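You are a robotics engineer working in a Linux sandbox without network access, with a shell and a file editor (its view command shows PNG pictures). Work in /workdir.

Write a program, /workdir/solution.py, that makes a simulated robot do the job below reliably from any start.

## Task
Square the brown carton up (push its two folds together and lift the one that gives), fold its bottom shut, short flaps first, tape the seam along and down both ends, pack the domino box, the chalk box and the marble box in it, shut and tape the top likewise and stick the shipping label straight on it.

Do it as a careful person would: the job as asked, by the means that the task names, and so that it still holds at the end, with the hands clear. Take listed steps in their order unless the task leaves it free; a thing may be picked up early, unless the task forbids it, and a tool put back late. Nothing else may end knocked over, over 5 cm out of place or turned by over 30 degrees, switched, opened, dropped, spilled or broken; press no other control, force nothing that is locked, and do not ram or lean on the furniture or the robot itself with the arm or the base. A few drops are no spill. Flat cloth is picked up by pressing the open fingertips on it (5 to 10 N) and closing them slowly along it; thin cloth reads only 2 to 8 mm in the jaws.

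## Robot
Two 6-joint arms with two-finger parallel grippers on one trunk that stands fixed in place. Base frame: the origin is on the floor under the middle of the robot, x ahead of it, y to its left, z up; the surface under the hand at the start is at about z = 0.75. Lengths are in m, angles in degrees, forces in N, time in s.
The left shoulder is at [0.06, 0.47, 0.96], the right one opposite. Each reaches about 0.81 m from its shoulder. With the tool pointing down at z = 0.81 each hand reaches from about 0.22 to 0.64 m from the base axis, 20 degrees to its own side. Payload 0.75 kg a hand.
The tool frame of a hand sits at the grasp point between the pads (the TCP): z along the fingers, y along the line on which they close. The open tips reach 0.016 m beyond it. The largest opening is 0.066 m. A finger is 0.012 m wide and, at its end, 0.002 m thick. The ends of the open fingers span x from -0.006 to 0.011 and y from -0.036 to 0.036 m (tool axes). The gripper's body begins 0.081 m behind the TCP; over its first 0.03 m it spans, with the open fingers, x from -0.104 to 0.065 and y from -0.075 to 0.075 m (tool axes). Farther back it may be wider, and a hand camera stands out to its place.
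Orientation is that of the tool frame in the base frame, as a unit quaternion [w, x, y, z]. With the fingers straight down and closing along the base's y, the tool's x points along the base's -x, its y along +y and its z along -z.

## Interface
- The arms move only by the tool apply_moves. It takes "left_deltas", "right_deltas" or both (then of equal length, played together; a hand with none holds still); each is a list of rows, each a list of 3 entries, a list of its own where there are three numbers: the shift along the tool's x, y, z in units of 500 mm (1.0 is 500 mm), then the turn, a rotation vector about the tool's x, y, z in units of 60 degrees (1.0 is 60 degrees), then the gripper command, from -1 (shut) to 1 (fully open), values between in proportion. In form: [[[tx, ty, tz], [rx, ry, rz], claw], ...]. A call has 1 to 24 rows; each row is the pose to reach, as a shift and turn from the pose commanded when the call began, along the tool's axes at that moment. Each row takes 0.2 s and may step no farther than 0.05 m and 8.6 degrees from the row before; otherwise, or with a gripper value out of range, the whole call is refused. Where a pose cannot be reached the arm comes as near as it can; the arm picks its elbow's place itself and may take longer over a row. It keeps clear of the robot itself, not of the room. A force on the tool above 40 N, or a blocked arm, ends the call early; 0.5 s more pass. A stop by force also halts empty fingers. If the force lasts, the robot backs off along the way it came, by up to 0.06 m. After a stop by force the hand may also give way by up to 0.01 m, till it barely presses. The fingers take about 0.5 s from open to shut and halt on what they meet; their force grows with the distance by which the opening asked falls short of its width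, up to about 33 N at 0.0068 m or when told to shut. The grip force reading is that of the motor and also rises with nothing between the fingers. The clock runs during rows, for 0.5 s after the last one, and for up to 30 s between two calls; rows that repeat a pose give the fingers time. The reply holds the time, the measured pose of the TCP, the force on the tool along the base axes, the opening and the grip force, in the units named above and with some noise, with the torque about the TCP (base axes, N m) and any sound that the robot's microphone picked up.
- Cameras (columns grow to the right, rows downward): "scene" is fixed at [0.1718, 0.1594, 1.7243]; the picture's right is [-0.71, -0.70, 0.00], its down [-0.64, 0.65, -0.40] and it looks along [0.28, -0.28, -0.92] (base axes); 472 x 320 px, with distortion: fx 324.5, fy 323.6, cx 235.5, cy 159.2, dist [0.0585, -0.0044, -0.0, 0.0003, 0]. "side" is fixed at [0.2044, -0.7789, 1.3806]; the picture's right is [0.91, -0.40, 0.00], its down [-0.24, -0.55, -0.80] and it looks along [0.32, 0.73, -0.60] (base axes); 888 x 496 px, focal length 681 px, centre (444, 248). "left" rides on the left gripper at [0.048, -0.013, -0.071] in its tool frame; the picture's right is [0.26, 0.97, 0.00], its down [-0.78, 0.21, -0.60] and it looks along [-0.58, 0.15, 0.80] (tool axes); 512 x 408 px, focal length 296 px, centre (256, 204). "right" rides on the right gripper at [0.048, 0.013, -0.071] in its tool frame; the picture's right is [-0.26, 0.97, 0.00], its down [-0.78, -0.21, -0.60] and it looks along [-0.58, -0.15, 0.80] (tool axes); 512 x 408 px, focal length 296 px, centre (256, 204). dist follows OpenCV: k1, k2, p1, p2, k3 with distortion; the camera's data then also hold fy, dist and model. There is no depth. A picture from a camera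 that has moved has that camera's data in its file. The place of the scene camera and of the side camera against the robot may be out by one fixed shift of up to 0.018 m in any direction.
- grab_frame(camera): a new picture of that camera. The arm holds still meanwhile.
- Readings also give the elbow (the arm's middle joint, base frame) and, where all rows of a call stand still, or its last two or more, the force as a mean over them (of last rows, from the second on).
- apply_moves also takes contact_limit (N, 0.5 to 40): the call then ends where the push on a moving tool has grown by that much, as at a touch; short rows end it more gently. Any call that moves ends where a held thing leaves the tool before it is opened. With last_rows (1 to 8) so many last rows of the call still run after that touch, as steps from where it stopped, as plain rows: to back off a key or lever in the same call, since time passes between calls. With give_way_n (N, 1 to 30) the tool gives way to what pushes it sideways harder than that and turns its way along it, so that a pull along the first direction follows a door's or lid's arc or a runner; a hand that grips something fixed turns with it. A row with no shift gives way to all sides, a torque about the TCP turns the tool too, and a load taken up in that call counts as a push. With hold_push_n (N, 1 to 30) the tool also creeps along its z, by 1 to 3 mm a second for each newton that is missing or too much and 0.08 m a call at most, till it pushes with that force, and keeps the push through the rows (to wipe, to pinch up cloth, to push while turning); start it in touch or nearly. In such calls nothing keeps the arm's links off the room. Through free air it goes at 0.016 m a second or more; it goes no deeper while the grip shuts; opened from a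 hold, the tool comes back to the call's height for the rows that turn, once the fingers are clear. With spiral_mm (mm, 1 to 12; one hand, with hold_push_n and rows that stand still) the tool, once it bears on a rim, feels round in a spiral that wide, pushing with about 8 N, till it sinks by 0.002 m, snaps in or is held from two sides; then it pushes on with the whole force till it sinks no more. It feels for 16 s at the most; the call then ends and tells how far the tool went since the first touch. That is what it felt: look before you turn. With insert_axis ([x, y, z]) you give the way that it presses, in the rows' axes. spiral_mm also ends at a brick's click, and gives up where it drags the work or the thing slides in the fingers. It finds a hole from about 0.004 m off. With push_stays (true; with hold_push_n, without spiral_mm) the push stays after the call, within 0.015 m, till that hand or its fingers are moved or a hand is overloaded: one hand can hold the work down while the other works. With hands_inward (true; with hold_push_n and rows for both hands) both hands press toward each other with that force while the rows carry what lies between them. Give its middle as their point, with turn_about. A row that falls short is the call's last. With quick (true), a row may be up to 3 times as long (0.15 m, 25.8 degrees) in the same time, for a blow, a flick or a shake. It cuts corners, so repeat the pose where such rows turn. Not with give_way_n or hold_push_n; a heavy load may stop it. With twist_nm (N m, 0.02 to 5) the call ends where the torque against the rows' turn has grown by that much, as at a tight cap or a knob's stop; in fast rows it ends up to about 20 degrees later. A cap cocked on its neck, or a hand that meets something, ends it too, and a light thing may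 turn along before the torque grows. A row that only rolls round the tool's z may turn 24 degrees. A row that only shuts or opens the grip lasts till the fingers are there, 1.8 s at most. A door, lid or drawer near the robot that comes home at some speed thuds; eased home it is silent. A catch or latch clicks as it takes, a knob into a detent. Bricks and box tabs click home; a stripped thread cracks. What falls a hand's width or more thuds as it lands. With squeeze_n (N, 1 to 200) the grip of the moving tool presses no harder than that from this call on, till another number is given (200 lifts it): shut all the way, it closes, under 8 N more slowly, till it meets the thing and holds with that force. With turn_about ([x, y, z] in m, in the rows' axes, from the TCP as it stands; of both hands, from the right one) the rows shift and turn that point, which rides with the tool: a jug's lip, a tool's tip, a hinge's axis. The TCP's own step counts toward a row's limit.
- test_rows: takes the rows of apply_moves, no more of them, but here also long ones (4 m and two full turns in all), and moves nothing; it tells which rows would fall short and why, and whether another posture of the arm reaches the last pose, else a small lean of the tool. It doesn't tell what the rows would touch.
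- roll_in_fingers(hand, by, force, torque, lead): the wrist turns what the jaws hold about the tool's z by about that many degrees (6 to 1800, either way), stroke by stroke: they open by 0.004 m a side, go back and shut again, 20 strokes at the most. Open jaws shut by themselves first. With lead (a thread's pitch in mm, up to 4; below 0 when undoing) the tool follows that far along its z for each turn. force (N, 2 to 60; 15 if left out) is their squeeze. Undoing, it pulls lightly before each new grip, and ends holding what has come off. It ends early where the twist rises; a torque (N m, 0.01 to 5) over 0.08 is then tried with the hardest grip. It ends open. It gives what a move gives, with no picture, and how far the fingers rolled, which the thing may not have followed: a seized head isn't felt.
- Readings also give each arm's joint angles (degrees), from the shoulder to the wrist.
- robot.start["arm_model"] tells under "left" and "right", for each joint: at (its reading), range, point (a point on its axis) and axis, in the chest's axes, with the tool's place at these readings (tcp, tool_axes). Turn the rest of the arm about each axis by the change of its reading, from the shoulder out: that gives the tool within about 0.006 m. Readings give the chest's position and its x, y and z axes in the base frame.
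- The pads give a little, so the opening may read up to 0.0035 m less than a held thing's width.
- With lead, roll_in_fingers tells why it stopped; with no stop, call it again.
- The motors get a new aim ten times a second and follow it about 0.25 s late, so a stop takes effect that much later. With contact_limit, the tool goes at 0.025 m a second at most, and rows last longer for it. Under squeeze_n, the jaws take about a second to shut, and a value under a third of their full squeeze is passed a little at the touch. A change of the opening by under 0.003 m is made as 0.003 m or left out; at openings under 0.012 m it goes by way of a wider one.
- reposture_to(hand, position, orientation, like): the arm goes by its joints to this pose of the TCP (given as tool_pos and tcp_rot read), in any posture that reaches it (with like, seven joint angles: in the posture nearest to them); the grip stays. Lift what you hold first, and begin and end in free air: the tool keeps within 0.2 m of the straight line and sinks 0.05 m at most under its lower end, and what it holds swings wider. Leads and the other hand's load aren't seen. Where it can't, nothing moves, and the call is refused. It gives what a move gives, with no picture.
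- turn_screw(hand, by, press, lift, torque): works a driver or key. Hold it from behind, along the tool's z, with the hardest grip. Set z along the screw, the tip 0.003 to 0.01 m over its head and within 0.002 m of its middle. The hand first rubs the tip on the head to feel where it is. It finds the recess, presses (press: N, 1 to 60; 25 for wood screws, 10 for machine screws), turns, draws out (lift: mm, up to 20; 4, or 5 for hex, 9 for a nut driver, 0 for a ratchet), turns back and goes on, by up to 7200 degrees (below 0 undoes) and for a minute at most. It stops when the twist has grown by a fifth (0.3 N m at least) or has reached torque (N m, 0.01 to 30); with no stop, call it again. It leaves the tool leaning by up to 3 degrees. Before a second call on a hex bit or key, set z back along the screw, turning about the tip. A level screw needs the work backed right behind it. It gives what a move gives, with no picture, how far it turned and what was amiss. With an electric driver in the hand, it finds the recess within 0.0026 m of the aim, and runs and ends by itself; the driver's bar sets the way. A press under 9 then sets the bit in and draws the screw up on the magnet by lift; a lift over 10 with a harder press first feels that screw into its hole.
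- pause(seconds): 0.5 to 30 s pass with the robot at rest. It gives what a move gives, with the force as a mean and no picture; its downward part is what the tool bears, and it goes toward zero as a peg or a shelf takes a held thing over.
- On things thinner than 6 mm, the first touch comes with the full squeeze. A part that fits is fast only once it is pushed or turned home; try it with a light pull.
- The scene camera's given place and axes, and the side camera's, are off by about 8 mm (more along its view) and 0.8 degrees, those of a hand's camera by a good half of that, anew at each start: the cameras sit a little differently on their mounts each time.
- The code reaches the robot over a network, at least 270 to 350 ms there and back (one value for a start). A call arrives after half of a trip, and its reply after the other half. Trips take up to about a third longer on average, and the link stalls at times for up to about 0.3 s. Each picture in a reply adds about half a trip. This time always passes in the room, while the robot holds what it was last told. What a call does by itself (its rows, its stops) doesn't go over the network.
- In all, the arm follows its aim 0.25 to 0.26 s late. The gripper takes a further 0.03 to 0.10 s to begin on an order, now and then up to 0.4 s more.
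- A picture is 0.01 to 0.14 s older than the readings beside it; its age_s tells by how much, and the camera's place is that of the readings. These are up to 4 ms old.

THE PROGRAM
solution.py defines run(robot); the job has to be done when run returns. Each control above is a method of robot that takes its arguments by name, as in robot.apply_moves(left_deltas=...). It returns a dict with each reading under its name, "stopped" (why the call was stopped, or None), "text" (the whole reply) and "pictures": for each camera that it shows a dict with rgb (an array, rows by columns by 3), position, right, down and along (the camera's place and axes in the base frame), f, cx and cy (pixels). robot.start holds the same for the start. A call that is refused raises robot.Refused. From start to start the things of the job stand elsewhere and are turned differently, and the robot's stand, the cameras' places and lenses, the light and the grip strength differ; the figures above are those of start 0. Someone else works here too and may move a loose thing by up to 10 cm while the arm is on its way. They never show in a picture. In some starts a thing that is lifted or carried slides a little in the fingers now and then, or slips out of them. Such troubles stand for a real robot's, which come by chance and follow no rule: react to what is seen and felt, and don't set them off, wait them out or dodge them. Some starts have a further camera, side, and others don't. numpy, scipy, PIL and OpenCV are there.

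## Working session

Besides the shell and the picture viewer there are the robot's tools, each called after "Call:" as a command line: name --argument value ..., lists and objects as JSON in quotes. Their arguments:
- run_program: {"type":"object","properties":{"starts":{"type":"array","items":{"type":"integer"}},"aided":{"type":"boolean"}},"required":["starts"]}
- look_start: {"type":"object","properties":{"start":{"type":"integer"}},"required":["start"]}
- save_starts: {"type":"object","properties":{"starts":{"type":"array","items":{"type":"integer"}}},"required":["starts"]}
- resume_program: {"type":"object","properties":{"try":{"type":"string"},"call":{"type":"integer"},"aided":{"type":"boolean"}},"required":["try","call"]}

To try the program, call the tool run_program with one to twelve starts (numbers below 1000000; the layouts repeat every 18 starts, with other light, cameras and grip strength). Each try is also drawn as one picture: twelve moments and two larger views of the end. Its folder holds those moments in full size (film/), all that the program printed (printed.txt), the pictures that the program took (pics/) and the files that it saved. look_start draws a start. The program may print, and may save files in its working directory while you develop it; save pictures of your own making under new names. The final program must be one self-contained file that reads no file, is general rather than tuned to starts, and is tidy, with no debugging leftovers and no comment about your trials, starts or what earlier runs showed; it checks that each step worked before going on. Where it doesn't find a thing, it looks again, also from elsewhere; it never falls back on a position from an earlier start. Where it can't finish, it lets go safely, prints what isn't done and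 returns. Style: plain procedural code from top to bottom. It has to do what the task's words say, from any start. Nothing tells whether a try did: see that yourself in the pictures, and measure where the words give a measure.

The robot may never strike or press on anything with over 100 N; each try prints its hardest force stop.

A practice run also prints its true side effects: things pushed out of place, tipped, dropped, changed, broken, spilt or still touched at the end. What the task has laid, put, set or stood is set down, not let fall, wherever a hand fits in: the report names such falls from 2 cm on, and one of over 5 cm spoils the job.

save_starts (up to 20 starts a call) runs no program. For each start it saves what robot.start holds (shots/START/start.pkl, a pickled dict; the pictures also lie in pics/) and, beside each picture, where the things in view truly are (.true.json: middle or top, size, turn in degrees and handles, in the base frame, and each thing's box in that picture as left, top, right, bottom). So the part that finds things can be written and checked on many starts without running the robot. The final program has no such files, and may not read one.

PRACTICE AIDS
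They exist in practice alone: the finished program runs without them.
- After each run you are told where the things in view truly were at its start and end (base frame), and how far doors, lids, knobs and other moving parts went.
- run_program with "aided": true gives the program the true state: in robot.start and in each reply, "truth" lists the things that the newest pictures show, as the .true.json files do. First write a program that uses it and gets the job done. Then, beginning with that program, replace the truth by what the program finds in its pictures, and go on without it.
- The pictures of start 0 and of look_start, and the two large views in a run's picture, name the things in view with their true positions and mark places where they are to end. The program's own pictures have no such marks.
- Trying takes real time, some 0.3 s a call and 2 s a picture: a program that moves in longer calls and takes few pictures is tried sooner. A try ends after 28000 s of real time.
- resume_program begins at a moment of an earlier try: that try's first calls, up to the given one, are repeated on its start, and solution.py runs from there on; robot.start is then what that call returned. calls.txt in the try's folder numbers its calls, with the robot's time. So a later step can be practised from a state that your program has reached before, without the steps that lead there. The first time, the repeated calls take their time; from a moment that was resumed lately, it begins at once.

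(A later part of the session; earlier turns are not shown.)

View /workdir/runs/116_start81/film.png

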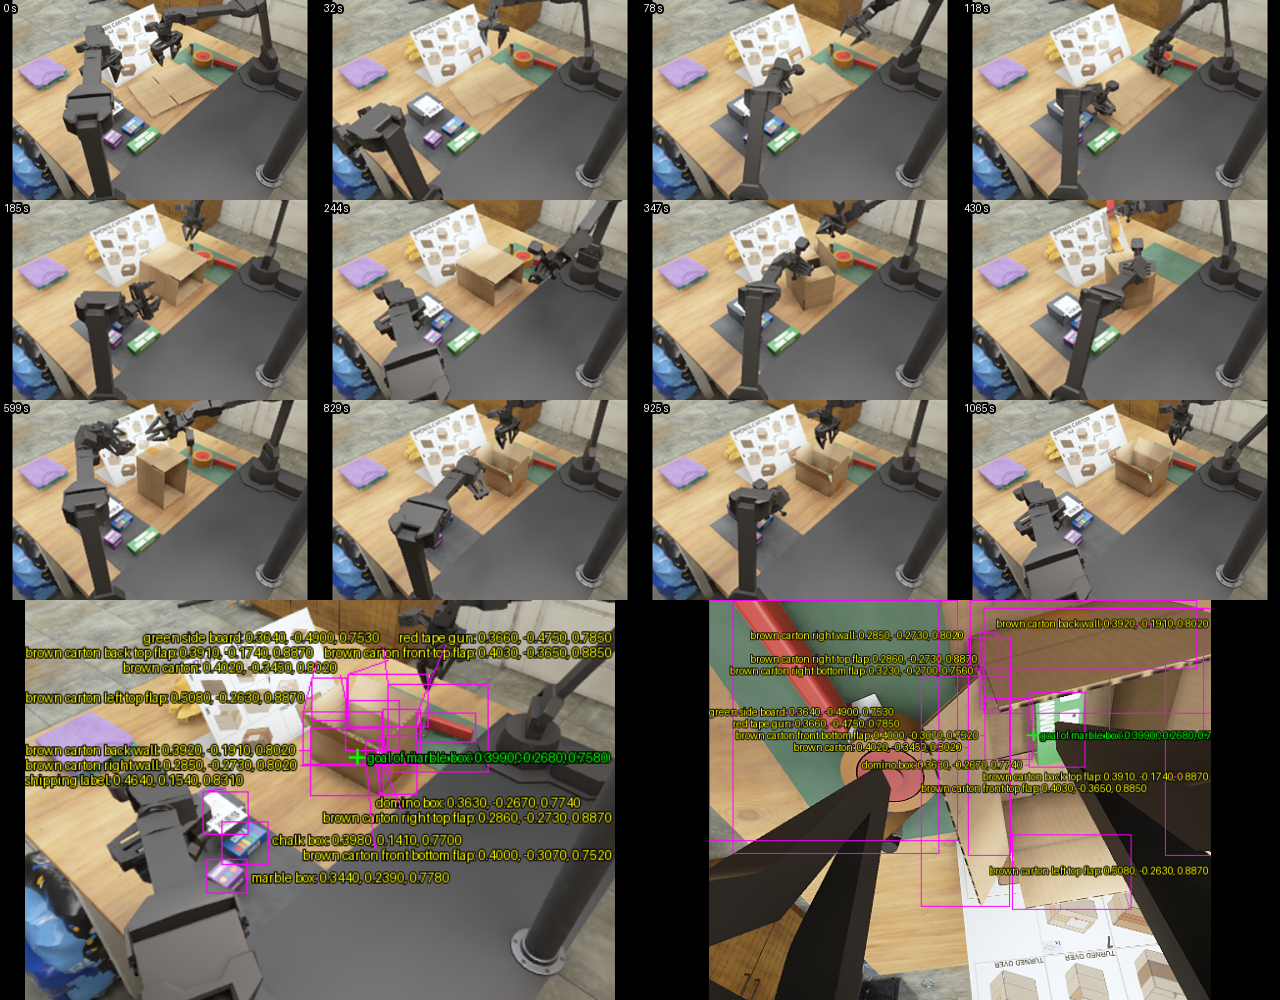

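```bash
cd /workdir; cat src/k_pack.py; cat dev/e77.py | tail -60
```

```text
# ---------------------------------------------------------------- packing

STOWED = {          # how far toward the carton's near end each box goes, on to which height, and how the hand may lean
    'domino box': (0.032, 0.007, (0, 8)), 'chalk box': (0.035, 0.041, (0, 8)), 'marble box': (-0.0735, 0.007, (22, 27, 32))}
OVER_FEEDER = np.array([0, 0, LABEL[2] + 0.04, 0])


def pack_spot():
    """The carton's place for packing: far to the right, which leaves table that both hands reach."""
    x = upright(True)
    side = x[:3] + np.outer((-0.06, 0, 0.06), X) - Y * (WIDE + 0.01)
    x[1] -= max([far for far in np.arange(0, 0.101, 0.01) if bare_round(side - Y * far).min() > 0.012] or [0])
    x[YAW] = 0
    return x


def flare_flaps():
    """Bend both long flaps outward at once, so that a hand gets down between them."""
    def flaring(hand, angle, option):
        k = LEFT if hand == 'left' else RIGHT
        return on_edge(k, angle, 0.055, *option, (outward(k) * 2 - Z * 4) * ramp(angle, 5, -22))

    chosen = {hand: approach(hand, list(product((20, 35, 5), (48, 56, 64))), lambda option: [
        shifted(flaring(hand, 8, option), Z * 0.045), flaring(hand, 0, option), flaring(hand, -62, option)]) for hand in HANDS}

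    def poses_at(angle, up=0.0):
        return {hand: shifted(flaring(hand, angle, chosen[hand]), Z * up) if up else flaring(hand, angle, chosen[hand]) for hand in HANDS}

    move(**poses_at(8, 0.005), step=0.012)
    sweep(poses_at, 5, -62, 4, hold=1)
    sweep(lambda angle: poses_at(angle, 0.002), -62, -25, 6)
    move(**poses_at(-25, 0.05))
    note_flaps(left=-28, right=-28)
    see_carton(flaps=(LEFT, RIGHT))


def grasps(name, leans):
    """Ways to hold a box by its sides: the tool's pose in the box's axes, which may be turned to look alike."""
    return [(*placed(Z * (ITEMS[name][2] - 0.014), axes_zx(X * sind(lean) - Z * cosd(lean), X * sense), (0.002, 0, TIP)), more)
            for lean, sense, more in product(leans, (-1, 1), range(0, 360, TOPS[name][4]))]


def holding(place, grasp, grip=-1.0, up=0.0):
    """A hand's pose on a box at this place."""
    return place[:3] + about_z(place[YAW]) @ grasp[0] + Z * up, about_z(place[YAW]) @ grasp[1], grip


def box_poses(name, x, grasp, way):
    """A hand's poses from over a box at x down to it, and with it through the places of a way."""
    x, grip = x + [0, 0, 0, grasp[2]], claw(ITEMS[name][1])
    lifted = shifted(holding(x, grasp, grip, way[0][2] - x[2]), -X * 0.05 * ramp(x[0], 0.3, 0.35))
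    over = holding(way[0], grasp, grip)
    return [holding(x, grasp, 1.0, 0.07), holding(x, grasp, 1.0), lifted, *between(lifted, over, 3)] + [
        holding(place, grasp, grip) for place in way[1:]]


def stowing(name):
    """The places of a box on its way down into the carton."""
    (near, floor, _), (middle, t, _) = STOWED[name], seam()
    return [np.r_[(middle + t * near * part)[:2], middle[2] - HIGH - 0.002 + up, yaw_of(-t)]
            for part, up in ((0.6, 0.195), (0.6, 0.08), (1, 0.07), (1, floor - 0.001))]


def stowing_cost(name, x):
    """What speaks against the right hand packing a box that lies at x."""
    boxes, ways = room(name), [box_poses(name, x, grasp, stowing(name)) for grasp in grasps(name, STOWED[name][2][:2])]
    rated = sorted(((rate('right', poses[:4], boxes)[0], poses) for poses in ways), key=lambda pair: pair[0])
    return next((cost for cost, poses in rated if cost < np.inf and rate('right', poses, boxes)[0] < np.inf), np.inf)


def on_table(x):
    """True if a box at x keeps well away from the table's near edge."""
    return x[0] > S['things']['stand'][0] - TABLE_BEFORE_STAND + 0.035


def drag_clear(name):
    """Drag a box out from where no hand can grip it, with the shut fingertips pressed on its top."""
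    def poses_of(option):
        by, azimuth, lean, turned = option
        down = -heading(azimuth) * sind(lean) - Z * cosd(lean)
        p, R = placed(S['things'][name][:3] + Z * ITEMS[name][2] + unit(by) * 0.012,
                      axes_zy(down, heading(azimuth + turned)), (0.0025, 0, TIP))
        return [(p - down * 0.05, R, -1.0), (p, R, -1.0), (p + by, R, -1.0)]

    def options():
        x, boxes, drags = S['things'][name], room(name, 'table'), []
        for angle, far in product(range(0, 360, 30), (0.03, 0.06, 0.09, 0.12)):
            way = np.linspace(x, x + np.r_[heading(angle) * far, 0], 5)
            edges = [model_of(name)(place)[0][:, 0] for place in way]
            free, bare = [clearance((points, 0), boxes) for points in edges], [bare_round(points).min() > 0 for points in edges]
            if on_table(way[-1]) and min(free) > min(free[0], 0.008) - 0.002:
                lifts = [box_poses(name, way[-1], grasp, [way[-1] + OVER_FEEDER])[:3] for grasp in grasps(name, (0, 14))]
                cost = min(stowing_cost(name, way[-1]), *(0.5 + rate('left', poses, boxes)[0] for poses in lifts),
                           5 + 40 * norm(way[-1, :2] - S['things']['carton'][:2] - [-0.06, 0.22]))
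                drags.append((cost + 3 * ramp(free[-1], 0.11, 0) + 15 * far + 4 * (min(bare) < max(bare)), heading(angle) * far))
        return [(cost + how[1] / 40, (by, *how)) for cost, by in sorted(drags, key=lambda pair: pair[0])[:8]
                for how in product(range(0, 360, 15), (12, 28, 44, 58), range(0, 360, 90))]

    found, boxes = options(), room(name)
    hand = min(HANDS, key=lambda hand: min([cost + rate(hand, poses_of(option), boxes)[0] for cost, option in found] or [0]))
    option = reach_for(name, hand, options, poses_of)
    _, on, away = poses_of(option)
    if move(**{hand: shifted(on, Z * 0.004)}, step=0.015) and move(**{hand: (*on, -Z * 5)}, hold=2):
        move(**{hand: (*away, unit(option[0]) * 3.5 - Z * 5)}, step=0.006, hold=2)
        S['things'][name] = S['things'][name] + np.r_[(pose(hand)[0] - on[0])[:2], 0, 0]
    shift(hand, pose(hand)[1][:, 2] * -0.05)
    find(name)


def pick_box(hand, name, leans, ways):
    """Grip a box and take it to the beginning of the best of some (cost, way) pairs. Gives grasp and way if it is held."""
    def poses_of(option):
        return box_poses(name, S['things'][name], *option)

    options = [(cost + lean / 200, (grasp, way)) for (cost, way), lean in product(ways, leans) for grasp in grasps(name, [lean])]
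    before = S['things'][name]
    try:
        option = reach_for(name, hand, lambda: options, poses_of)
    except Failed:
        return drag_clear(name) if S['things'][name] is before else None
    above, at, lifted, *_ = poses_of(option)
    move(**{hand: shifted(at, Z * 0.03)})
    move(**{hand: at}, step=0.01, hold=1)
    blocked = pose(hand)[0][2] > at[0][2] + 0.006
    if not blocked:
        set_grip(hand, -1, hold=6, squeeze_n=12)
    if not -0.005 < gap(hand) - ITEMS[name][1] < 0.004:
        set_grip(hand, 1.0)
        move(**{hand: above})
        return drag_clear(name) if blocked and still_there(name, [hand]) else None
    over, poses = holding(option[1][0], option[0]), [aim(hand)]
    for corner in (shifted(at, Z * 0.05), lifted, over):
        poses += between(poses[-1], (*corner[:2], -1.0), rows_needed(poses[-1], corner, 0.022))
    if carry(hand, poses[1:]):
        S['things'][name] = option[1][0]
        S[hand]['load'] = (points_of(name) - over[0]) @ over[1]
        return option
    find(name)
    return None


def set_box(hand, name, grasp, way):
    """Lower a held box along a way, let go of it and come back."""
    move(**{hand: holding(way[0], grasp)}, step=0.02)
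    for place in way[1:]:
        move(**{hand: holding(place, grasp)}, step=0.008 + 0.1 * (place[2] - way[-1][2]), hold=1)
    set_grip(hand, claw(ITEMS[name][1] + 0.011), hold=3)
    empty(hand)
    S['things'][name] = way[-1]
    for place in way[-2::-1]:
        move(**{hand: holding(place, grasp, claw(ITEMS[name][1] + 0.011))}, step=0.02)


def hand_over(name):
    """Set a box down with the left hand where the right one can take it: on bare table, or else flat on the board."""
    boxes, ways = room(name, 'table'), []
    grid = product(np.arange(0.24, 0.49, 0.015), np.arange(-0.12, 0.09, 0.01), [S['table'] - 0.001], range(-90, 90, 15))
    for place in np.random.default_rng(0).permutation(list(grid)):
        points = model_of(name)(place)[0][:, 0]
        bare, on_board = bare_round(points).min(), bare_round(0.6 * points + 0.4 * place[:3]).max() == 0 and on_table(place)
        if len(ways) < 50 and (bare > 0 or on_board) and clearance((points, 0), boxes) > 0.025:
            place[2] += BOARD * on_board
            cost = stowing_cost(name, place)
            ways += [(cost + 0.8 * ramp(bare, 0.012, 0), [place + OVER_FEEDER, place])] if cost < 2 else []
    option = pick_box('left', name, (0, 14, 28), ways)
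    if option:
        set_box('left', name, *option)


def stow(name):
    """Set a box into the carton with the right hand, and see where it has come to lie."""
    option = pick_box('right', name, STOWED[name][2], [(0, stowing(name))])
    if option:
        before = S['things']['carton']
        see_carton(['left'])
        if norm(S['things']['carton'][:2] - before[:2]) < 0.008:
            S['things']['carton'] = before
        set_box('right', name, option[0], stowing(name))
        still_there('carton', ['right'])
        still_there(name, ['right'])


def in_carton(name):
    middle, t, w = seam()
    off = S['things'][name][:3] - middle
    return abs(off @ t) < LONG and abs(off @ w) < WIDE and off[2] < 0


def pack():
    for name in ITEMS:
        for _ in range(9):
            if in_carton(name):
                break
            if stowing_cost(name, S['things'][name]) < 3:
                stow(name)
            else:
                hand_over(name)
        check(in_carton(name), f'the {name} is not in the carton')
    for name in ITEMS:
        del S['things'][name]
    def g(*a,**k):
        r=f(*a,**k)
        try: t=text(r,*a)
        except Exception as e: t=repr(e)
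        if t is not None: open('log.txt','a').write('%d %s %s\n'%(DBG['n'],name,t))
        return r
    globals()[name]=g
def cstate(*a): return '%s %s %s'%(np.round(S['things']['carton'][:3]*1000).astype(int),np.round(S['things']['carton'][3:11]).astype(int),ctext())
def marked(name):
    def t(*a):
        k=DBG.setdefault('count',{}); k[name]=k.get(name,0)+1
        if 'DRY' not in globals(): mark('%s%d'%(name,k[name]))
        return cstate()
    logged(name,t)
def lab(*a):
    l=DBG['now'].get('shipping label'); m,t,w=seam(); c=ctruth()
    if c: m=c[0]+c[1]@A(-.075*cosd(c[2]),0,.075*sind(c[2])+.0015)
    return l and (np.round(A(t,w,Z)@(l['centre']-m)*1000),l['yaw'],l['tilt'],l['foot_top_z'],ctext()[:30])
for n in 'survey square_up stand_on_flaps fold_short_flaps fold_right_flap take_gun put_gun_back close_end turn_over pack stand_carton'.split(): marked(n)
logged('see_gun',lambda *a:'%s piv %.1f %s'%(np.round(S['right']['point']*1000,1),np.degrees(np.arcsin(S['right']['held'][1][2,0])),gtext()))
logged('start_tape',lambda r:'%s %s'%(r,gtext())); logged('tape_shown',lambda r,*a:np.round(r*100).astype(int).tolist() if np.isfinite(r).all() else np.round(r,2))
logged('taped',lambda r:r); logged('open_carton',cstate); logged('folds_give',lambda r,x,plan,most:(r,plan[1],most)); logged('overbend',cstate); logged('see_label',lambda r,*a:(r,lab()))
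logged('still_there',lambda r,*a:None if r else a[0]); logged('set_box',lambda r,*a:a[:2])
def stages(first=0):
    for name,step in STEPS[first:]:
        globals()[step.__name__]()
    for h in HANDS: park(h)
    print('DONE')
logged('push_clear',lambda r,n:(S['things'][n],DBG['now'].get(n,{}).get('centre')))
logged('slide_flat',lambda r,g:'%s %s'%(np.round(g[:4],3),cstate()))
logged('roll_tape',lambda r,a,b,p:'%s %s %s %s'%(np.round(A(*b[:2])*1000),r is not None and round(norm(r),1),S['heard'],gtext()))
logged('see_roller',lambda r:'%s %s'%(np.round(S['roller'],3),gtext()))
def drag(name, by, force):
    def poses_of(option):
        az, lean, roll = option
        x = S['things'][name]
        z = -heading(az) * sind(lean) - Z * cosd(lean)
        p, R = placed(x[:3] + Z * ITEMS[name][2], axes_zy(z, heading(az + roll)), (0.0025, 0, TIP))
        return [(p - z * 0.05, R, -1.0), (p, R, -1.0), (p + by, R, -1.0)]
    options = [(lean / 40, (az, lean, roll)) for az, lean, roll in product(range(0, 360, 30), (0, 15, 30, 45), range(0, 360, 90))]
    boxes = room(name)
    hand = min(HANDS, key=lambda h: min(c + rate(h, poses_of(o), boxes)[0] for c, o in options))
    option = reach_for(name, hand, lambda: options, poses_of)
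    a, b, c = poses_of(option)
    print(hand, option, 'before', DBG['now'][name]['centre'], DBG['now'][name]['yaw'])
    move(**{hand: shifted(b, Z * 0.004)}, step=0.015)
    move(**{hand: (*b, -Z * force)}, hold=2)
    print(S['read'][hand + '_wrist_force'], pose(hand)[0] - b[0])
    move(**{hand: (*c, -Z * force + unit(by) * force * 0.7)}, step=0.006, hold=2)
    print(S['read'][hand + '_wrist_force'], pose(hand)[0] - c[0])
    shift(hand, Z * 0.06)
    find(name)
    print('after', DBG['now'][name]['centre'], DBG['now'][name]['yaw'], S['things'][name])
def part():
    drag('chalk box', Y * 0.06, 6)
    drag('chalk box', X * 0.05, 3)
    drag('chalk box', Y * 0.06, 9)
def run(robot):
    resume(robot,'113_start74','failed'); DBG['quiet']=True
    guarded(part)
```

```bash
cd /workdir; cat runs/116_start81/marks.txt; cat runs/116_start81/printed.txt | tail -30; grep -n "push_clear" -A60 dev/src_112/k_pack.py | head -120
```

```text
survey1 38 t 52 cpu 22
square_up1 110 t 234 cpu 39
stand_carton1 129 t 278 cpu 43
stand_on_flaps1 129 t 278 cpu 43
fold_short_flaps1 137 t 302 cpu 43
fold_right_flap1 167 t 368 cpu 44
take_gun1 183 t 412 cpu 45
put_gun_back1 233 t 524 cpu 48
close_end1 245 t 546 cpu 49
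stand_carton2 284 t 631 cpu 56
turn_over1 284 t 631 cpu 56
failed 471 t 1057 cpu 163
FAILED Failed('the chalk box is not in the carton') [('fill', 2401), ('pack', 2271), ('check', 20)] 471
Not done: packing the boxes; shutting and taping the top; sticking the label on. Reason: the chalk box is not in the carton.
70:def push_clear(name):
71-    """Push a box out from where no hand can grip it, with the shut fingertips behind it."""
72-    def poses_of(option):
73-        (quarter, far, lean, slant, turned), x, size = option, S['things'][name], ITEMS[name]
74-        out = heading(x[YAW] + 90 * quarter)
75-        p, R = placed(x[:3] + Z * (size[2] - 0.014) - out * (size[quarter % 2] / 2 + 0.017),
76-                      turn(out * slant) @ axes_zy(-out * sind(lean) - Z * cosd(lean), about_z(turned) @ out), (0.0025, 0, TIP))
77-        return [(p + Z * 0.06, R, -1.0), (p, R, -1.0), (p + out * (far + 0.008), R, -1.0)]
78-
79-    def options():
80-        x, boxes = S['things'][name], room(name, 'table')
81-        for quarter, far in product(range(4), (0.03, 0.055, 0.08, 0.12)):
82-            way = np.linspace(x, x + np.r_[heading(x[YAW] + 90 * quarter) * far, 0], 5)
83-            free = [clearance((model_of(name)(place)[0][:, 0], 0), boxes) for place in way]
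84-            if way[-1, 0] > S['things']['stand'][0] - TABLE_BEFORE_STAND + 0.02 and min(free) > min(free[0], 0.008) - 0.002:
85-                cost = min(6, *(rate(hand, box_poses(name, way[-1], grasp, way[-1:])[:2], boxes)[0]
86-                                for hand in HANDS for grasp in grasps(name, (0, 14)))) + 3 * ramp(free[-1], 0.11, 0) + 15 * far
87-                yield from ((cost + (how[0] + abs(how[1])) / 30, (quarter, far, *how))
88-                            for how in product((0, 12, 24), (0, 18, -18), range(0, 360, 90)))
89-
90-    found, boxes = list(options()), room(name)
91-    hand = min(HANDS, key=lambda hand: min([cost + rate(hand, poses_of(option), boxes)[0] for cost, option in found] or [0]))
92-    _, behind, away = poses_of(reach_for(name, hand, options, poses_of))
93-    if move(**{hand: behind}, step=0.01, hold=1) and pose(hand)[0][2] < behind[0][2] + 0.007:
94-        move(**{hand: away}, step=0.008, hold=1)
95-        S['things'][name] = S['things'][name] + np.r_[away[0] - behind[0], 0]
96-    shift(hand, Z * 0.06 - unit(away[0] - behind[0]) * 0.01)
97-    find(name)
98-
99-
100-def pick_box(hand, name, leans, ways):
101-    """Grip a box and take it to the beginning of the best of some (cost, way) pairs. Gives grasp and way if it is held."""
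102-    def poses_of(option):
103-        return box_poses(name, S['things'][name], *option)
104-
105-    options = [(cost + lean / 200, (grasp, way)) for (cost, way), lean in product(ways, leans) for grasp in grasps(name, [lean])]
106-    before = S['things'][name]
107-    try:
108-        option = reach_for(name, hand, lambda: options, poses_of)
109-    except Failed:
110:        return push_clear(name) if S['things'][name] is before else None
111-    above, at, lifted, *_ = poses_of(option)
112-    move(**{hand: shifted(at, Z * 0.03)})
113-    move(**{hand: at}, step=0.01, hold=1)
114-    if pose(hand)[0][2] < at[0][2] + 0.006:
115-        set_grip(hand, -1, hold=6, squeeze_n=12)
116-    if not -0.005 < gap(hand) - ITEMS[name][1] < 0.004:
117-        set_grip(hand, 1.0)
118-        move(**{hand: above})
119-        return None
120-    over = holding(option[1][0], option[0])
121-    poses = between(aim(hand), (*lifted[:2], -1.0), rows_needed(at, lifted, 0.02))
122-    if carry(hand, poses + between(poses[-1], over, rows_needed(lifted, over, 0.025))):
123-        S['things'][name] = option[1][0]
124-        S[hand]['load'] = (points_of(name) - over[0]) @ over[1]
125-        return option
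126-    find(name)
127-    return None
128-
129-
130-def set_box(hand, name, grasp, way):
131-    """Lower a held box along a way, let go of it and come back."""
132-    move(**{hand: holding(way[0], grasp)}, step=0.02)
133-    for place in way[1:]:
134-        move(**{hand: holding(place, grasp)}, step=0.008 + 0.1 * (place[2] - way[-1][2]), hold=1)
135-    set_grip(hand, claw(ITEMS[name][1] + 0.011), hold=3)
136-    empty(hand)
137-    S['things'][name] = way[-1]
138-    for place in way[-2::-1]:
139-        move(**{hand: holding(place, grasp, claw(ITEMS[name][1] + 0.011))}, step=0.02)
140-
141-
142-def hand_over(name):
143-    """Set a box down with the left hand on bare table where the right one can take it."""
144-    boxes, places = room(name, 'table'), []
145-    for x, y, yaw in product(np.arange(0.24, 0.49, 0.015), np.arange(-0.12, 0.09, 0.01), range(-90, 90, 15)):
146-        place = np.array([x, y, S['table'] - 0.001, yaw])
147-        points = model_of(name)(place)[0][:, 0]
148-        if bare_round(points).min() > 0.01 and clearance((points, 0), boxes) > 0.025:
149-            places.append(place)
150-    places = np.random.default_rng(0).permutation(places)[:200]
151-    ways = [(stowing_cost(name, place), [place + [0, 0, LABEL[2] + 0.04, 0], place]) for place in places]
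152-    option = pick_box('left', name, (0, 14, 28), [way for way in ways if way[0] < 2][:50])
153-    if option:
154-        set_box('left', name, *option)
155-
156-
157-def stow(name):
158-    """Set a box into the carton with the right hand, and see where it has come to lie."""
159-    option = pick_box('right', name, STOWED[name][2], [(0, stowing(name))])
160-    if option:
161-        before = S['things']['carton']
162-        see_carton(['left'])
163-        if norm(S['things']['carton'][:2] - before[:2]) < 0.008:
164-            S['things']['carton'] = before
165-        set_box('right', name, option[0], stowing(name))
166-        still_there('carton', ['right'])
167-        still_there(name, ['right'])
168-
169-
170-def in_carton(name):
```

```bash
cd /workdir; cat src/a_base.py; cat src/c_room.py
```

```text
from itertools import groupby, product

import cv2
import numpy as np
from scipy.sparse.csgraph import dijkstra
from scipy.spatial.distance import cdist
from scipy.spatial.transform import Rotation

HANDS = ('left', 'right')
X, Y, Z = np.eye(3)
S = {}          # what is known: the robot, its last readings, its calibration, the things


class Failed(Exception):
    """A step of the job that could not be done."""


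def check(condition, complaint):
    if not condition:
        raise Failed(complaint)


# ---------------------------------------------------------------- geometry

def sind(a):
    return np.sin(np.radians(a))


def cosd(a):
    return np.cos(np.radians(a))


def norm(v):
    return float(np.linalg.norm(v))


def unit(v):
    return np.asarray(v, float) / norm(v)


def ramp(x, a, b):
    """Goes from 0 at a to 1 at b."""
    return np.clip((x - a) / (b - a), 0, 1)


def wrap(a, period=360):
    return (a + period / 2) % period - period / 2


def heading(a):
    return np.array([cosd(a), sind(a), 0.0])


def yaw_of(v):
    return float(np.degrees(np.arctan2(v[1], v[0])))


def turn(degrees):
    """Rotation matrix of a rotation vector in degrees."""
    return cv2.Rodrigues(np.radians(np.array(degrees, float)))[0]


def turn_of(R):
    return np.degrees(Rotation.from_matrix(R).as_rotvec())


def axes_zy(z, y):
    """Tool axes with the fingers along z, closing as near along y as can be."""
    z = unit(z)
    y = unit(y - z * np.dot(y, z))
    return np.column_stack([np.cross(y, z), y, z])


def axes_zx(z, x):
    z = unit(z)
    x = unit(x - z * np.dot(x, z))
    return np.column_stack([x, np.cross(z, x), z])


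def placed(point, R, offset):
    """The tool pose that brings the tool's point `offset` to `point`."""
    return point - R @ np.asarray(offset, float), R


def shifted(target, by):
    """A pose with its grip, shifted and without any push."""
    return (target[0] + by, *target[1:3])


def backed(target, far, width=0.04):
    """A pose drawn back along the fingers, with these open."""
    return target[0] - target[1][:, 2] * far, target[1], claw(width)


# ---------------------------------------------------------------- the arms

LIMITS = np.array([[-175, 175], [-104, 70], [2, 178], [-175, 175], [-105, 126], [-175, 175]], float)
STIFFNESS = np.array([3.7, 3.7, 3.7, 0.9, 1.7, 0.18])      # N m for a degree
UPPER, FORE, HAND, BEND = 0.30594, 0.3, 0.1997, 11.31
SIDE = {'left': -1, 'right': 1}
OTHER = {'left': 'right', 'right': 'left'}
TIP = 0.016


def about_z(a):
    c, s = cosd(a), sind(a)
    return np.array([[c, -s, 0], [s, c, 0], [0, 0, 1.0]])


def about_y(a):
    c, s = cosd(a), sind(a)
    return np.array([[c, 0, s], [0, 1.0, 0], [-s, 0, c]])


def shoulder(hand):
    return np.array([0.06, -SIDE[hand] * 0.47, 0.96])


def links(hand, q):
    """Elbow, wrist, TCP and tool axes at the joint angles q."""
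    s = SIDE[hand]
    A = about_z(s * q[0])
    B = A @ about_y(q[1] + q[2])
    R = B @ about_z(s * q[3]) @ about_y(q[4]) @ about_z(s * q[5])
    elbow = shoulder(hand) + A @ about_y(q[1] + BEND)[:, 2] * UPPER
    wrist = elbow + B[:, 2] * FORE
    return elbow, wrist, wrist + R[:, 2] * HAND, R


def forward(hand, q):
    return links(hand, q)[2:]


def inverse(hand, p, R, near=None, margin=0.0):
    """Joint angles for a tool pose, in the posture nearest to `near`; None if there are none."""
    s = SIDE[hand]
    d = p - R[:, 2] * HAND - shoulder(hand)
    reach = norm(d)
    if not 0.1 < reach < UPPER + FORE - 0.002 - margin * 0.002:
        return None
    azimuth = yaw_of(d)
    down = np.degrees(np.arccos(d[2] / reach))
    q2 = down - BEND - np.degrees(np.arccos((UPPER ** 2 + reach ** 2 - FORE ** 2) / (2 * UPPER * reach)))
    pitch = down + np.degrees(np.arccos((FORE ** 2 + reach ** 2 - UPPER ** 2) / (2 * FORE * reach)))
    W = (about_z(azimuth) @ about_y(pitch)).T @ R
    found = []
    for f in (1, -1):
        q = np.array([s * azimuth, q2, pitch - q2, s * yaw_of(f * W[:, 2]),
                      f * np.degrees(np.arccos(np.clip(W[2, 2], -1, 1))), s * yaw_of([-f * W[2, 0], f * W[2, 1]])])
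        if (q >= LIMITS[:, 0] + margin).all() and (q <= LIMITS[:, 1] - margin).all():
            found.append(q)
    near = np.array([30, 0, 90, 0, 90, 0]) if near is None else near
    return min(found, key=lambda q: np.abs(q - near).sum()) if found else None


def read_pose(hand):
    w, x, y, z = S['read'][hand + '_tcp_rot']
    return np.array(S['read'][hand + '_tool_pos']), Rotation.from_quat([x, y, z, w]).as_matrix()


def read_joints(hand):
    coarse = np.delete(S['read'][hand + '_joint angles'], 2)
    fine = inverse(hand, *read_pose(hand), near=coarse)
    return coarse if fine is None or np.abs(fine - coarse).max() > 0.5 else fine


def joints(hand):
    """The true joint angles: the readings plus their calibrated offsets."""
    return read_joints(hand) + S[hand]['offset']


def pose(hand):
    return forward(hand, joints(hand))


def aim(hand):
    """What the hand was last told: position, axes, grip and push."""
    return (*forward(hand, S[hand]['aim']), S[hand]['grip'], S[hand]['push'])


def gap(hand):
    return S['read'][hand + '_finger_gap']


def claw(width):
    return float(np.clip(2 * width / 0.066 - 1, -1, 1))


def call(name, **arguments):
    reply = getattr(S['robot'], name)(**arguments)
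    if 'time' in reply:
        S['read'] = reply
        S['heard'] += ''.join(line for line in reply['text'].split('\n') if line.startswith('heard'))
    return reply


def trailing(hand, q, way):
    """How far the soft joints stay behind their command when they move in the senses `way`."""
    elbow, wrist, tcp, _ = links(hand, q)
    out = heading(SIDE[hand] * q[0])
    load = 9.81 * np.dot(0.85 * elbow + 0.99 * wrist + 0.36 * tcp - 2.2 * shoulder(hand), out)
    friction = np.array([0.17, 0.1 + 0.16 * load, 0.32, 0.23, 0.29, 0.23]) * S[hand]['friction']
    return friction * way + np.array([0, -0.06 - 0.17 * load, -0.5, 0.05, 0.12, 0])


def yielding(hand, q, forces):
    """How far the soft joints give way where the hand exerts forces: a list of (force, its point in tool axes)."""
    elbow, wrist, tcp, R = links(hand, q)
    s = SIDE[hand]
    across, fore = about_z(s * q[0])[:, 1], unit(wrist - elbow)
    axes = np.array([s * Z, across, across, s * fore, turn(fore * s * q[3]) @ across, s * R[:, 2]])
    origins = np.array([shoulder(hand), shoulder(hand), elbow, wrist, wrist, wrist])
    return sum((axes * np.cross(tcp + R @ point - origins, force)).sum(1) for force, point in forces) / STIFFNESS


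def reposture(hand, q, command):
    """Have the robot take an arm to the joint angles q, at which its tool reads as `command`."""
    call('reposture_to', hand=hand, position=command[0].tolist(), like=np.insert(q - S[hand]['offset'], 2, 0).tolist(),
         orientation=np.roll(Rotation.from_matrix(command[1]).as_quat(), 1).tolist())
    S[hand].update(command=command, aim=q, way=np.zeros(6), push=np.zeros(3))


def sync(hand):
    """Command the pose where the arm stands, so that the commanded pose is known exactly."""
    try:
        reposture(hand, joints(hand), read_pose(hand))
    except S['robot'].Refused:
        S[hand].update(command=read_pose(hand), aim=joints(hand), way=np.zeros(6), push=np.zeros(3))


def rows_of(hand, commands):
    p0, R0 = S[hand]['command']
    return [[(R0.T @ (p - p0) / 0.5).tolist(), (turn_of(R0.T @ R) / 60).tolist(), float(g)] for p, R, g in commands]


def empty(hand):
    """Note that a hand holds nothing and pushes with its fingertips."""
    S[hand].update(point=np.array([0, 0, TIP]), weight=(np.zeros(3), np.zeros(3)), load=None)


def idle(hand):
    return S[hand]['load'] is None and not S[hand]['push'].any()


def play(tracks, **options):
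    """Run lists of (true joint angles, grip, push) for one or both arms. False if the robot stopped early."""
    commands = {hand: [] for hand in tracks}
    last = {hand: S[hand]['command'] for hand in tracks}
    for hand in tracks:
        S[hand]['aim'] = joints(hand)
    for k in range(max(len(track) for track in tracks.values())):
        goal, parts = {}, 1
        for hand, track in tracks.items():
            q, grip, push = track[min(k, len(track) - 1)]
            arm = S[hand]
            arm['way'] = np.clip(arm['way'] + (q - arm['aim']) / 0.25, -1, 1)
            arm.update(aim=q, grip=grip, push=push)
            given = yielding(hand, q, [(push, arm['point']), arm['weight']])
            p, R = forward(hand, q - arm['offset'] + trailing(hand, q, arm['way']) + given)
            goal[hand] = p, turn_of(last[hand][1].T @ R)
            parts = max(parts, int(norm(p - last[hand][0]) / 0.049) + 1, int(norm(goal[hand][1]) / 8.4) + 1)
        for hand, (p, spin) in goal.items():
            p0, R0 = last[hand]
            commands[hand] += [(p0 + (p - p0) * i / parts, R0 @ turn(spin * i / parts), S[hand]['grip'])
                               for i in range(1, parts + 1)]
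            last[hand] = commands[hand][-1][:2]
    for k in range(0, len(commands[hand]), 24):
        reply = call('apply_moves', **{h + '_deltas': rows_of(h, c[k:k + 24]) for h, c in commands.items()}, **options)
        for hand in tracks:
            S[hand]['command'] = commands[hand][k:k + 24][-1][:2]
        if reply['stopped'] or 'out of reach' in reply['text']:
            pressing = {h: [(S[h]['aim'], S[h]['grip'], S[h]['push'])] for h in HANDS if h not in tracks and S[h]['push'].any()}
            for hand in HANDS:
                sync(hand)
            if pressing:
                play(pressing)
            return False
    return True


def track_of(hand, poses):
    """Joint angles, grip and push along a list of (position, axes[, grip[, push]])."""
    q, grip, track = S[hand]['aim'], S[hand]['grip'], []
    for target in poses:
        q, before = inverse(hand, target[0], target[1], near=q), q
        if q is None or (track and np.abs(q - before).max() > 60):
            raise Failed(f'the {hand} hand cannot reach {np.round(target[0], 3)}')
        grip = target[2] if len(target) > 2 else grip
        track.append((q, grip, target[3] if len(target) > 3 else np.zeros(3)))
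    return track


def follow(hold=0, left=None, right=None, **options):
    """Move along lists of poses, one for each row."""
    lists = {hand: poses for hand, poses in zip(HANDS, (left, right)) if poses}
    return play({hand: track_of(hand, poses + poses[-1:] * hold) for hand, poses in lists.items()}, **options)


def between(a, b, count):
    """Poses from a to b. The grip is b's from the first; a push grows or fades on the way."""
    spin = turn_of(a[1].T @ b[1])
    pushes = [end[3] if len(end) > 3 else np.zeros(3) for end in (a, b)]
    return [(a[0] + (b[0] - a[0]) * f, a[1] @ turn(spin * f), *b[2:3],
             *([pushes[0] + (pushes[1] - pushes[0]) * f] if len(b) > 2 else [])) for f in np.arange(1, count + 1) / count]


def rows_needed(a, b, step):
    return int(max(norm(b[0] - a[0]) / step, norm(turn_of(a[1].T @ b[1])) / min(7, step * 250))) + 1


def move(left=None, right=None, step=0.035, **options):
    """Move one or both tools in a straight line to (position, axes[, grip])."""
    goals = {hand: goal for hand, goal in zip(HANDS, (left, right)) if goal is not None}
    count = max(rows_needed(aim(hand), goal, step) for hand, goal in goals.items())
    return follow(**{hand: between(aim(hand), goal, count) for hand, goal in goals.items()}, **options)


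def shift(hand, by, push=None, **options):
    p, R, grip, _ = aim(hand)
    return move(**{hand: (p + by, R, grip, np.zeros(3) if push is None else push)}, **options)


def sweep(poses_at, a, b, step, **options):
    """Move along the poses that a function gives by hand, for values from a to b."""
    poses = [poses_at(value) for value in np.linspace(a, b, int(abs(b - a) / step + 0.99) + 1)[1:]]
    return follow(**{hand: [both[hand] for both in poses] for hand in poses[0]}, **options)


def set_grip(hand, grip, hold=2, **options):
    return play({hand: [(S[hand]['aim'], grip, S[hand]['push'])] * (1 + hold)}, **options)


def joint_track(hand, way, grip, step):
    """Rows that lead by the joints through a list of joint angles."""
    track, grip = [], S[hand]['grip'] if grip is None else grip
    for a, b in zip([S[hand]['aim'], *way], way):
        poses = [forward(hand, q) for q in np.linspace(a, b, 11)]
        count = 10 * max(max(norm(m[0] - n[0]) / step, norm(turn_of(m[1].T @ n[1])) / (190 * step))
                         for m, n in zip(poses, poses[1:]))
        count = int(max(count, np.abs(b - a).max() / 12)) + 1
        track += [(q, grip, np.zeros(3)) for q in np.linspace(a, b, count + 1)[1:]]
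    return track


def swing_joints(hand, way, grip=None, step=0.04):
    """Move by the joints through a list of joint angles. Rows cannot turn the wrist over, so the robot does that."""
    for flipped, part in groupby(way, lambda q: q[4] < 0):
        part = list(part)
        if flipped != (S[hand]['aim'][4] < 0):
            try:
                reposture(hand, part[0], forward(hand, part[0] - S[hand]['offset']))
            except S['robot'].Refused:
                return False
        if not play({hand: joint_track(hand, part, grip, step)}):
            return False
    return True


def carry(hand, poses):
    """Move along poses with something in the hand, going on after a stop. False if it has been lost."""
    for _ in range(3):
        if follow(**{hand: poses}, hold=1) or gap(hand) < 0.001:
            break
        poses = poses[int(np.argmin([rows_needed(aim(hand), target, 0.004) for target in poses])):]
    return gap(hand) >= 0.001


# ---------------------------------------------------------------- room to move

def block(centre, size, R=np.eye(3)):
    return np.array(centre, float), R, np.array(size, float) / 2


def outline(low, high, spacing=0.022):
    """Points along the edges of a box."""
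    lines = [np.linspace(a, b, int(abs(b - a) / spacing) + 2) for a, b in zip(low, high)]
    grid = np.stack(np.meshgrid(*lines, indexing='ij'), -1).reshape(-1, 3)
    return grid[((grid == np.array(low)) | (grid == np.array(high))).sum(1) >= 2]


TRUNK = [block([-0.08, 0, 0.798], [0.52, 1.4, 0.08]), block([0, 0, 1.3], [0.08, 0.08, 1.0]),
         *(block(shoulder(hand) - Z * 0.06, [0.17, 0.17, 0.17]) for hand in HANDS)]
HOUSING = np.vstack([outline([-0.017, -0.075, -0.097], [0.017, 0.075, -0.078]),
                     outline([0.02, -0.03, -0.092], [0.068, 0.03, -0.068]),
                     outline([-0.104, -0.026, -0.14], [-0.035, 0.026, -0.09]),
                     outline([-0.035, -0.028, -0.24], [0.028, 0.028, -0.1], 0.035)])
FINGER = np.array([[x, y, z] for z, xs, ys in ((0.016, (-0.003, 0.008), (0.002,)), (-0.003, (-0.01, 0.013), (0, 0.01)),
                                               (-0.022, (-0.018, 0.019), (0, 0.018)), (-0.04, (-0.025, 0.025), (0.005, 0.025)),
                                               (-0.06, (-0.025, 0.025), (0.005, 0.03))) for x in xs for y in ys])
FINGER_ROOT = np.array([[-0.03, 0.0, -0.085], [-0.03, 0.05, -0.085], [0.02, 0.04, -0.05]])
PARKED = {'left': np.array([25.0, -25, 125, 0, 75, 20]), 'right': np.array([25.0, -25, 125, 0, 75, 20])}


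def gripper_points(width):
    finger = FINGER + [0, width / 2, 0]
    return np.vstack([finger, finger * [1, -1, 1], HOUSING])


def body(hand, q, grip=None):
    """Points on a hand, its forearm and what it holds, with a radius for each."""
    elbow, wrist, p, R = links(hand, q)
    points = gripper_points(gap(hand) if grip is None else (grip + 1) * 0.033)
    points = p + (points if S[hand]['load'] is None else np.vstack([points, S[hand]['load']])) @ R.T
    return np.vstack([points, np.linspace(wrist, elbow, 9)]), np.r_[np.zeros(len(points)), np.full(9, 0.045)]


def eaves(x):
    """The room under the flared flaps of the upright carton: a hand does not get down into it."""
    return [block(on_flap(k, x[k], 0.06) - Z * 0.045, [2 * LONG, 0.02, 0.07], about_z(x[YAW]))
            for k in (LEFT, RIGHT) if x[k] < -15 and x[PITCH] == x[TILT] == 0]


def room(*without):
    """The blocks of everything known to stand around."""
    boxes = TRUNK + [block([0.7, 0, S['table'] - 0.05], [1.2, 2, 0.1])] * ('table' not in without)
    for name, x in S['things'].items():
        if name not in without:
            boxes = boxes + list(shape_at(name)[1]) + (eaves(x) if name == 'carton' else [])
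    return boxes


def clearance(solid, boxes):
    """The smallest distance of a body from the blocks; below zero where it is in one."""
    centres, axes, halves = map(np.array, zip(*boxes))
    d = np.abs((solid[0] - centres[:, None]) @ axes) - halves[:, None]
    return float((np.linalg.norm(np.maximum(d, 0), axis=-1) + np.minimum(d.max(-1), 0) - solid[1]).min())


def apart(a, b):
    return float((cdist(a[0], b[0]) - a[1][:, None] - b[1]).min())


def joint_way(hand, poses, first):
    """Joint angles along the poses, beginning in the posture nearest to `first`; None where there is no such way."""
    way, q = [], first
    for target in poses:
        q = inverse(hand, target[0], target[1], near=q, margin=4)
        if q is None or (way and np.abs(q - way[-1]).max() > 110):
            return None
        way.append(q)
    return np.array(way)


def ease(way):
    """Degrees that a way keeps from the joints' ends and from a straight wrist or elbow."""
    return float(min((way - LIMITS[:, 0]).min(), (LIMITS[:, 1] - way).min(), np.abs(way[:, 4]).min() - 12,
                     way[:, 2].min() - 25))


def postures(hand, poses):
    """The ways along the poses with the wrist bent either way."""
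    ways = {bend: joint_way(hand, poses, np.array([0, 0, 0, 0, 900 * bend, 0])) for bend in (1, -1)}
    return [way for bend, way in ways.items() if way is not None and (bend * way[:, 4] > 12).all()]


def effort(a, b):
    """About the seconds that it takes from one set of joint angles to another."""
    return np.linalg.norm((a - b) * [1.4, 1.4, 1.2, 0.7, 0.9, 0.7], axis=-1) / 40


def rate(hand, poses, boxes, wanted=0.02):
    """The best posture for a list of poses: what speaks against it (infinite if it cannot be done), and its joint angles."""
    best = np.inf, None
    for way in postures(hand, poses):
        free = min(clearance(body(hand, q, target[2] if len(target) > 2 else None), boxes) for q, target in zip(way, poses))
        cost = (4 * ramp(ease(way), 16, -8) ** 2 + 6 * max(0, 1 - free / wanted) ** 2 + 0.04 * effort(way[0], S[hand]['aim'])
                + 0.2 * (way[0, 4] * S[hand]['aim'][4] < 0))
        if free > 0 and cost < best[0]:
            best = cost, way
    return best


def choose(hand, options, poses_of, boxes, wanted=0.02):
    """Out of (cost, option) pairs the option whose poses suit the arm best, with its joint angles."""
    best = np.inf, None, None
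    for price, option in sorted(options, key=lambda pair: pair[0]):
        if price < best[0]:
            cost, way = rate(hand, poses_of(option), boxes, wanted)
            best = min(best, (price + cost, option, way), key=lambda entry: entry[0])
    if best[2] is None:
        raise Failed(f'the {hand} arm has no room or no reach')
    return best[1:]


def route(hand, goal, grip, wanted=0.03):
    """Joint angles to pass on a free way to the goal; None if there is none. The wrist flips only by itself."""
    start, boxes, other = S[hand]['aim'], room(), body(OTHER[hand], joints(OTHER[hand]))

    def free(q):
        solid = body(hand, q, grip)
        return min(clearance(solid, boxes), apart(solid, other) - 0.01)

    def passable(a, b):
        return all(free(q) > min(wanted, *(room_there + 0.05 * effort(q, end) for end, room_there in ends)) - 0.004
                   for q in np.linspace(a, b, int(effort(a, b) * 14) + 2))

    ends, nodes, flips = [(q, free(q)) for q in (start, goal)], [start, goal], []
    if start[4] * goal[4] > 0 and passable(start, goal):
        return [goal]
    for q in (start, goal):
        p, R = forward(hand, q)
        nodes += [inverse(hand, p + by * far, R, q, 6) for by in (Z, -R[:, 2], Z - R[:, 2]) for far in (0.05, 0.11)]
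    nodes = nodes[:2] + [q for q in nodes[2:] if q is not None and abs(q[4]) > 16]
    random = np.random.default_rng(int(wanted * 1000))
    for k in range(500):
        q = start + (goal - start) * random.uniform() + random.normal([0, -15, 5, 0, 0, 0], 12 + k / 15)
        q = np.clip(q, LIMITS[:, 0] + 12, LIMITS[:, 1] - 12)
        q[4] = 18 if start[4] * goal[4] < 0 and k % 2 else q[4]
        if len(nodes) < 120 and abs(q[4]) >= 18 and q[2] > 35 and free(q) > wanted + 0.01:
            flips += [len(nodes)] if q[4] == 18 else []
            nodes += [q, q * [1, 1, 1, 1, -1, 1]] if q[4] == 18 else [q]
    nodes = np.array(nodes)
    cost = np.where(nodes[:, None, 4] * nodes[:, 4] > 0, effort(nodes[:, None], nodes) + 0.3, 0)
    for k in flips:
        cost[k, k + 1] = cost[k + 1, k] = 1
    passed = set()
    for _ in range(600):
        before, path = dijkstra(cost, indices=0, return_predecessors=True)[1], [1]
        if before[1] < 0:
            return None
        while path[0]:
            path.insert(0, before[path[0]])
        for a, b in zip(path, path[1:]):
            if (a, b) not in passed and not passable(nodes[a], nodes[b]):
                cost[a, b] = cost[b, a] = 0
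                break
            passed.add((a, b))
        else:
            return list(nodes[path[1:]])


def travel(hand, goal, grip=None):
    """Take an arm to the joint angles `goal`, clear of everything known. An idle other arm may have to give way."""
    other = OTHER[hand]
    for tries in range(4):
        if tries == 2:
            swing_joints(hand, route(hand, PARKED[hand], None) or [])
        way = route(hand, goal, grip)
        if way is None and idle(other):
            swing_joints(other, route(other, PARKED[other], None) or [])
            way = route(hand, goal, grip)
        way = way or route(hand, goal, grip, 0.02) or route(hand, goal, grip, 0.012)
        check(way, f'the {hand} arm finds no free way')
        if swing_joints(hand, way, grip) and np.abs(joints(hand) - goal).max() < 12:
            return
        sync(hand)
    raise Failed(f'the {hand} arm is held up on its way')


def park(hand):
    travel(hand, PARKED[hand])


def make_room(hand, way):
    """Park the other arm if it stands idle near the way of this one."""
    other = body(OTHER[hand], joints(OTHER[hand]))
    if idle(OTHER[hand]) and min(apart(body(hand, q), other) for q in way) < 0.05:
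        park(OTHER[hand])
```

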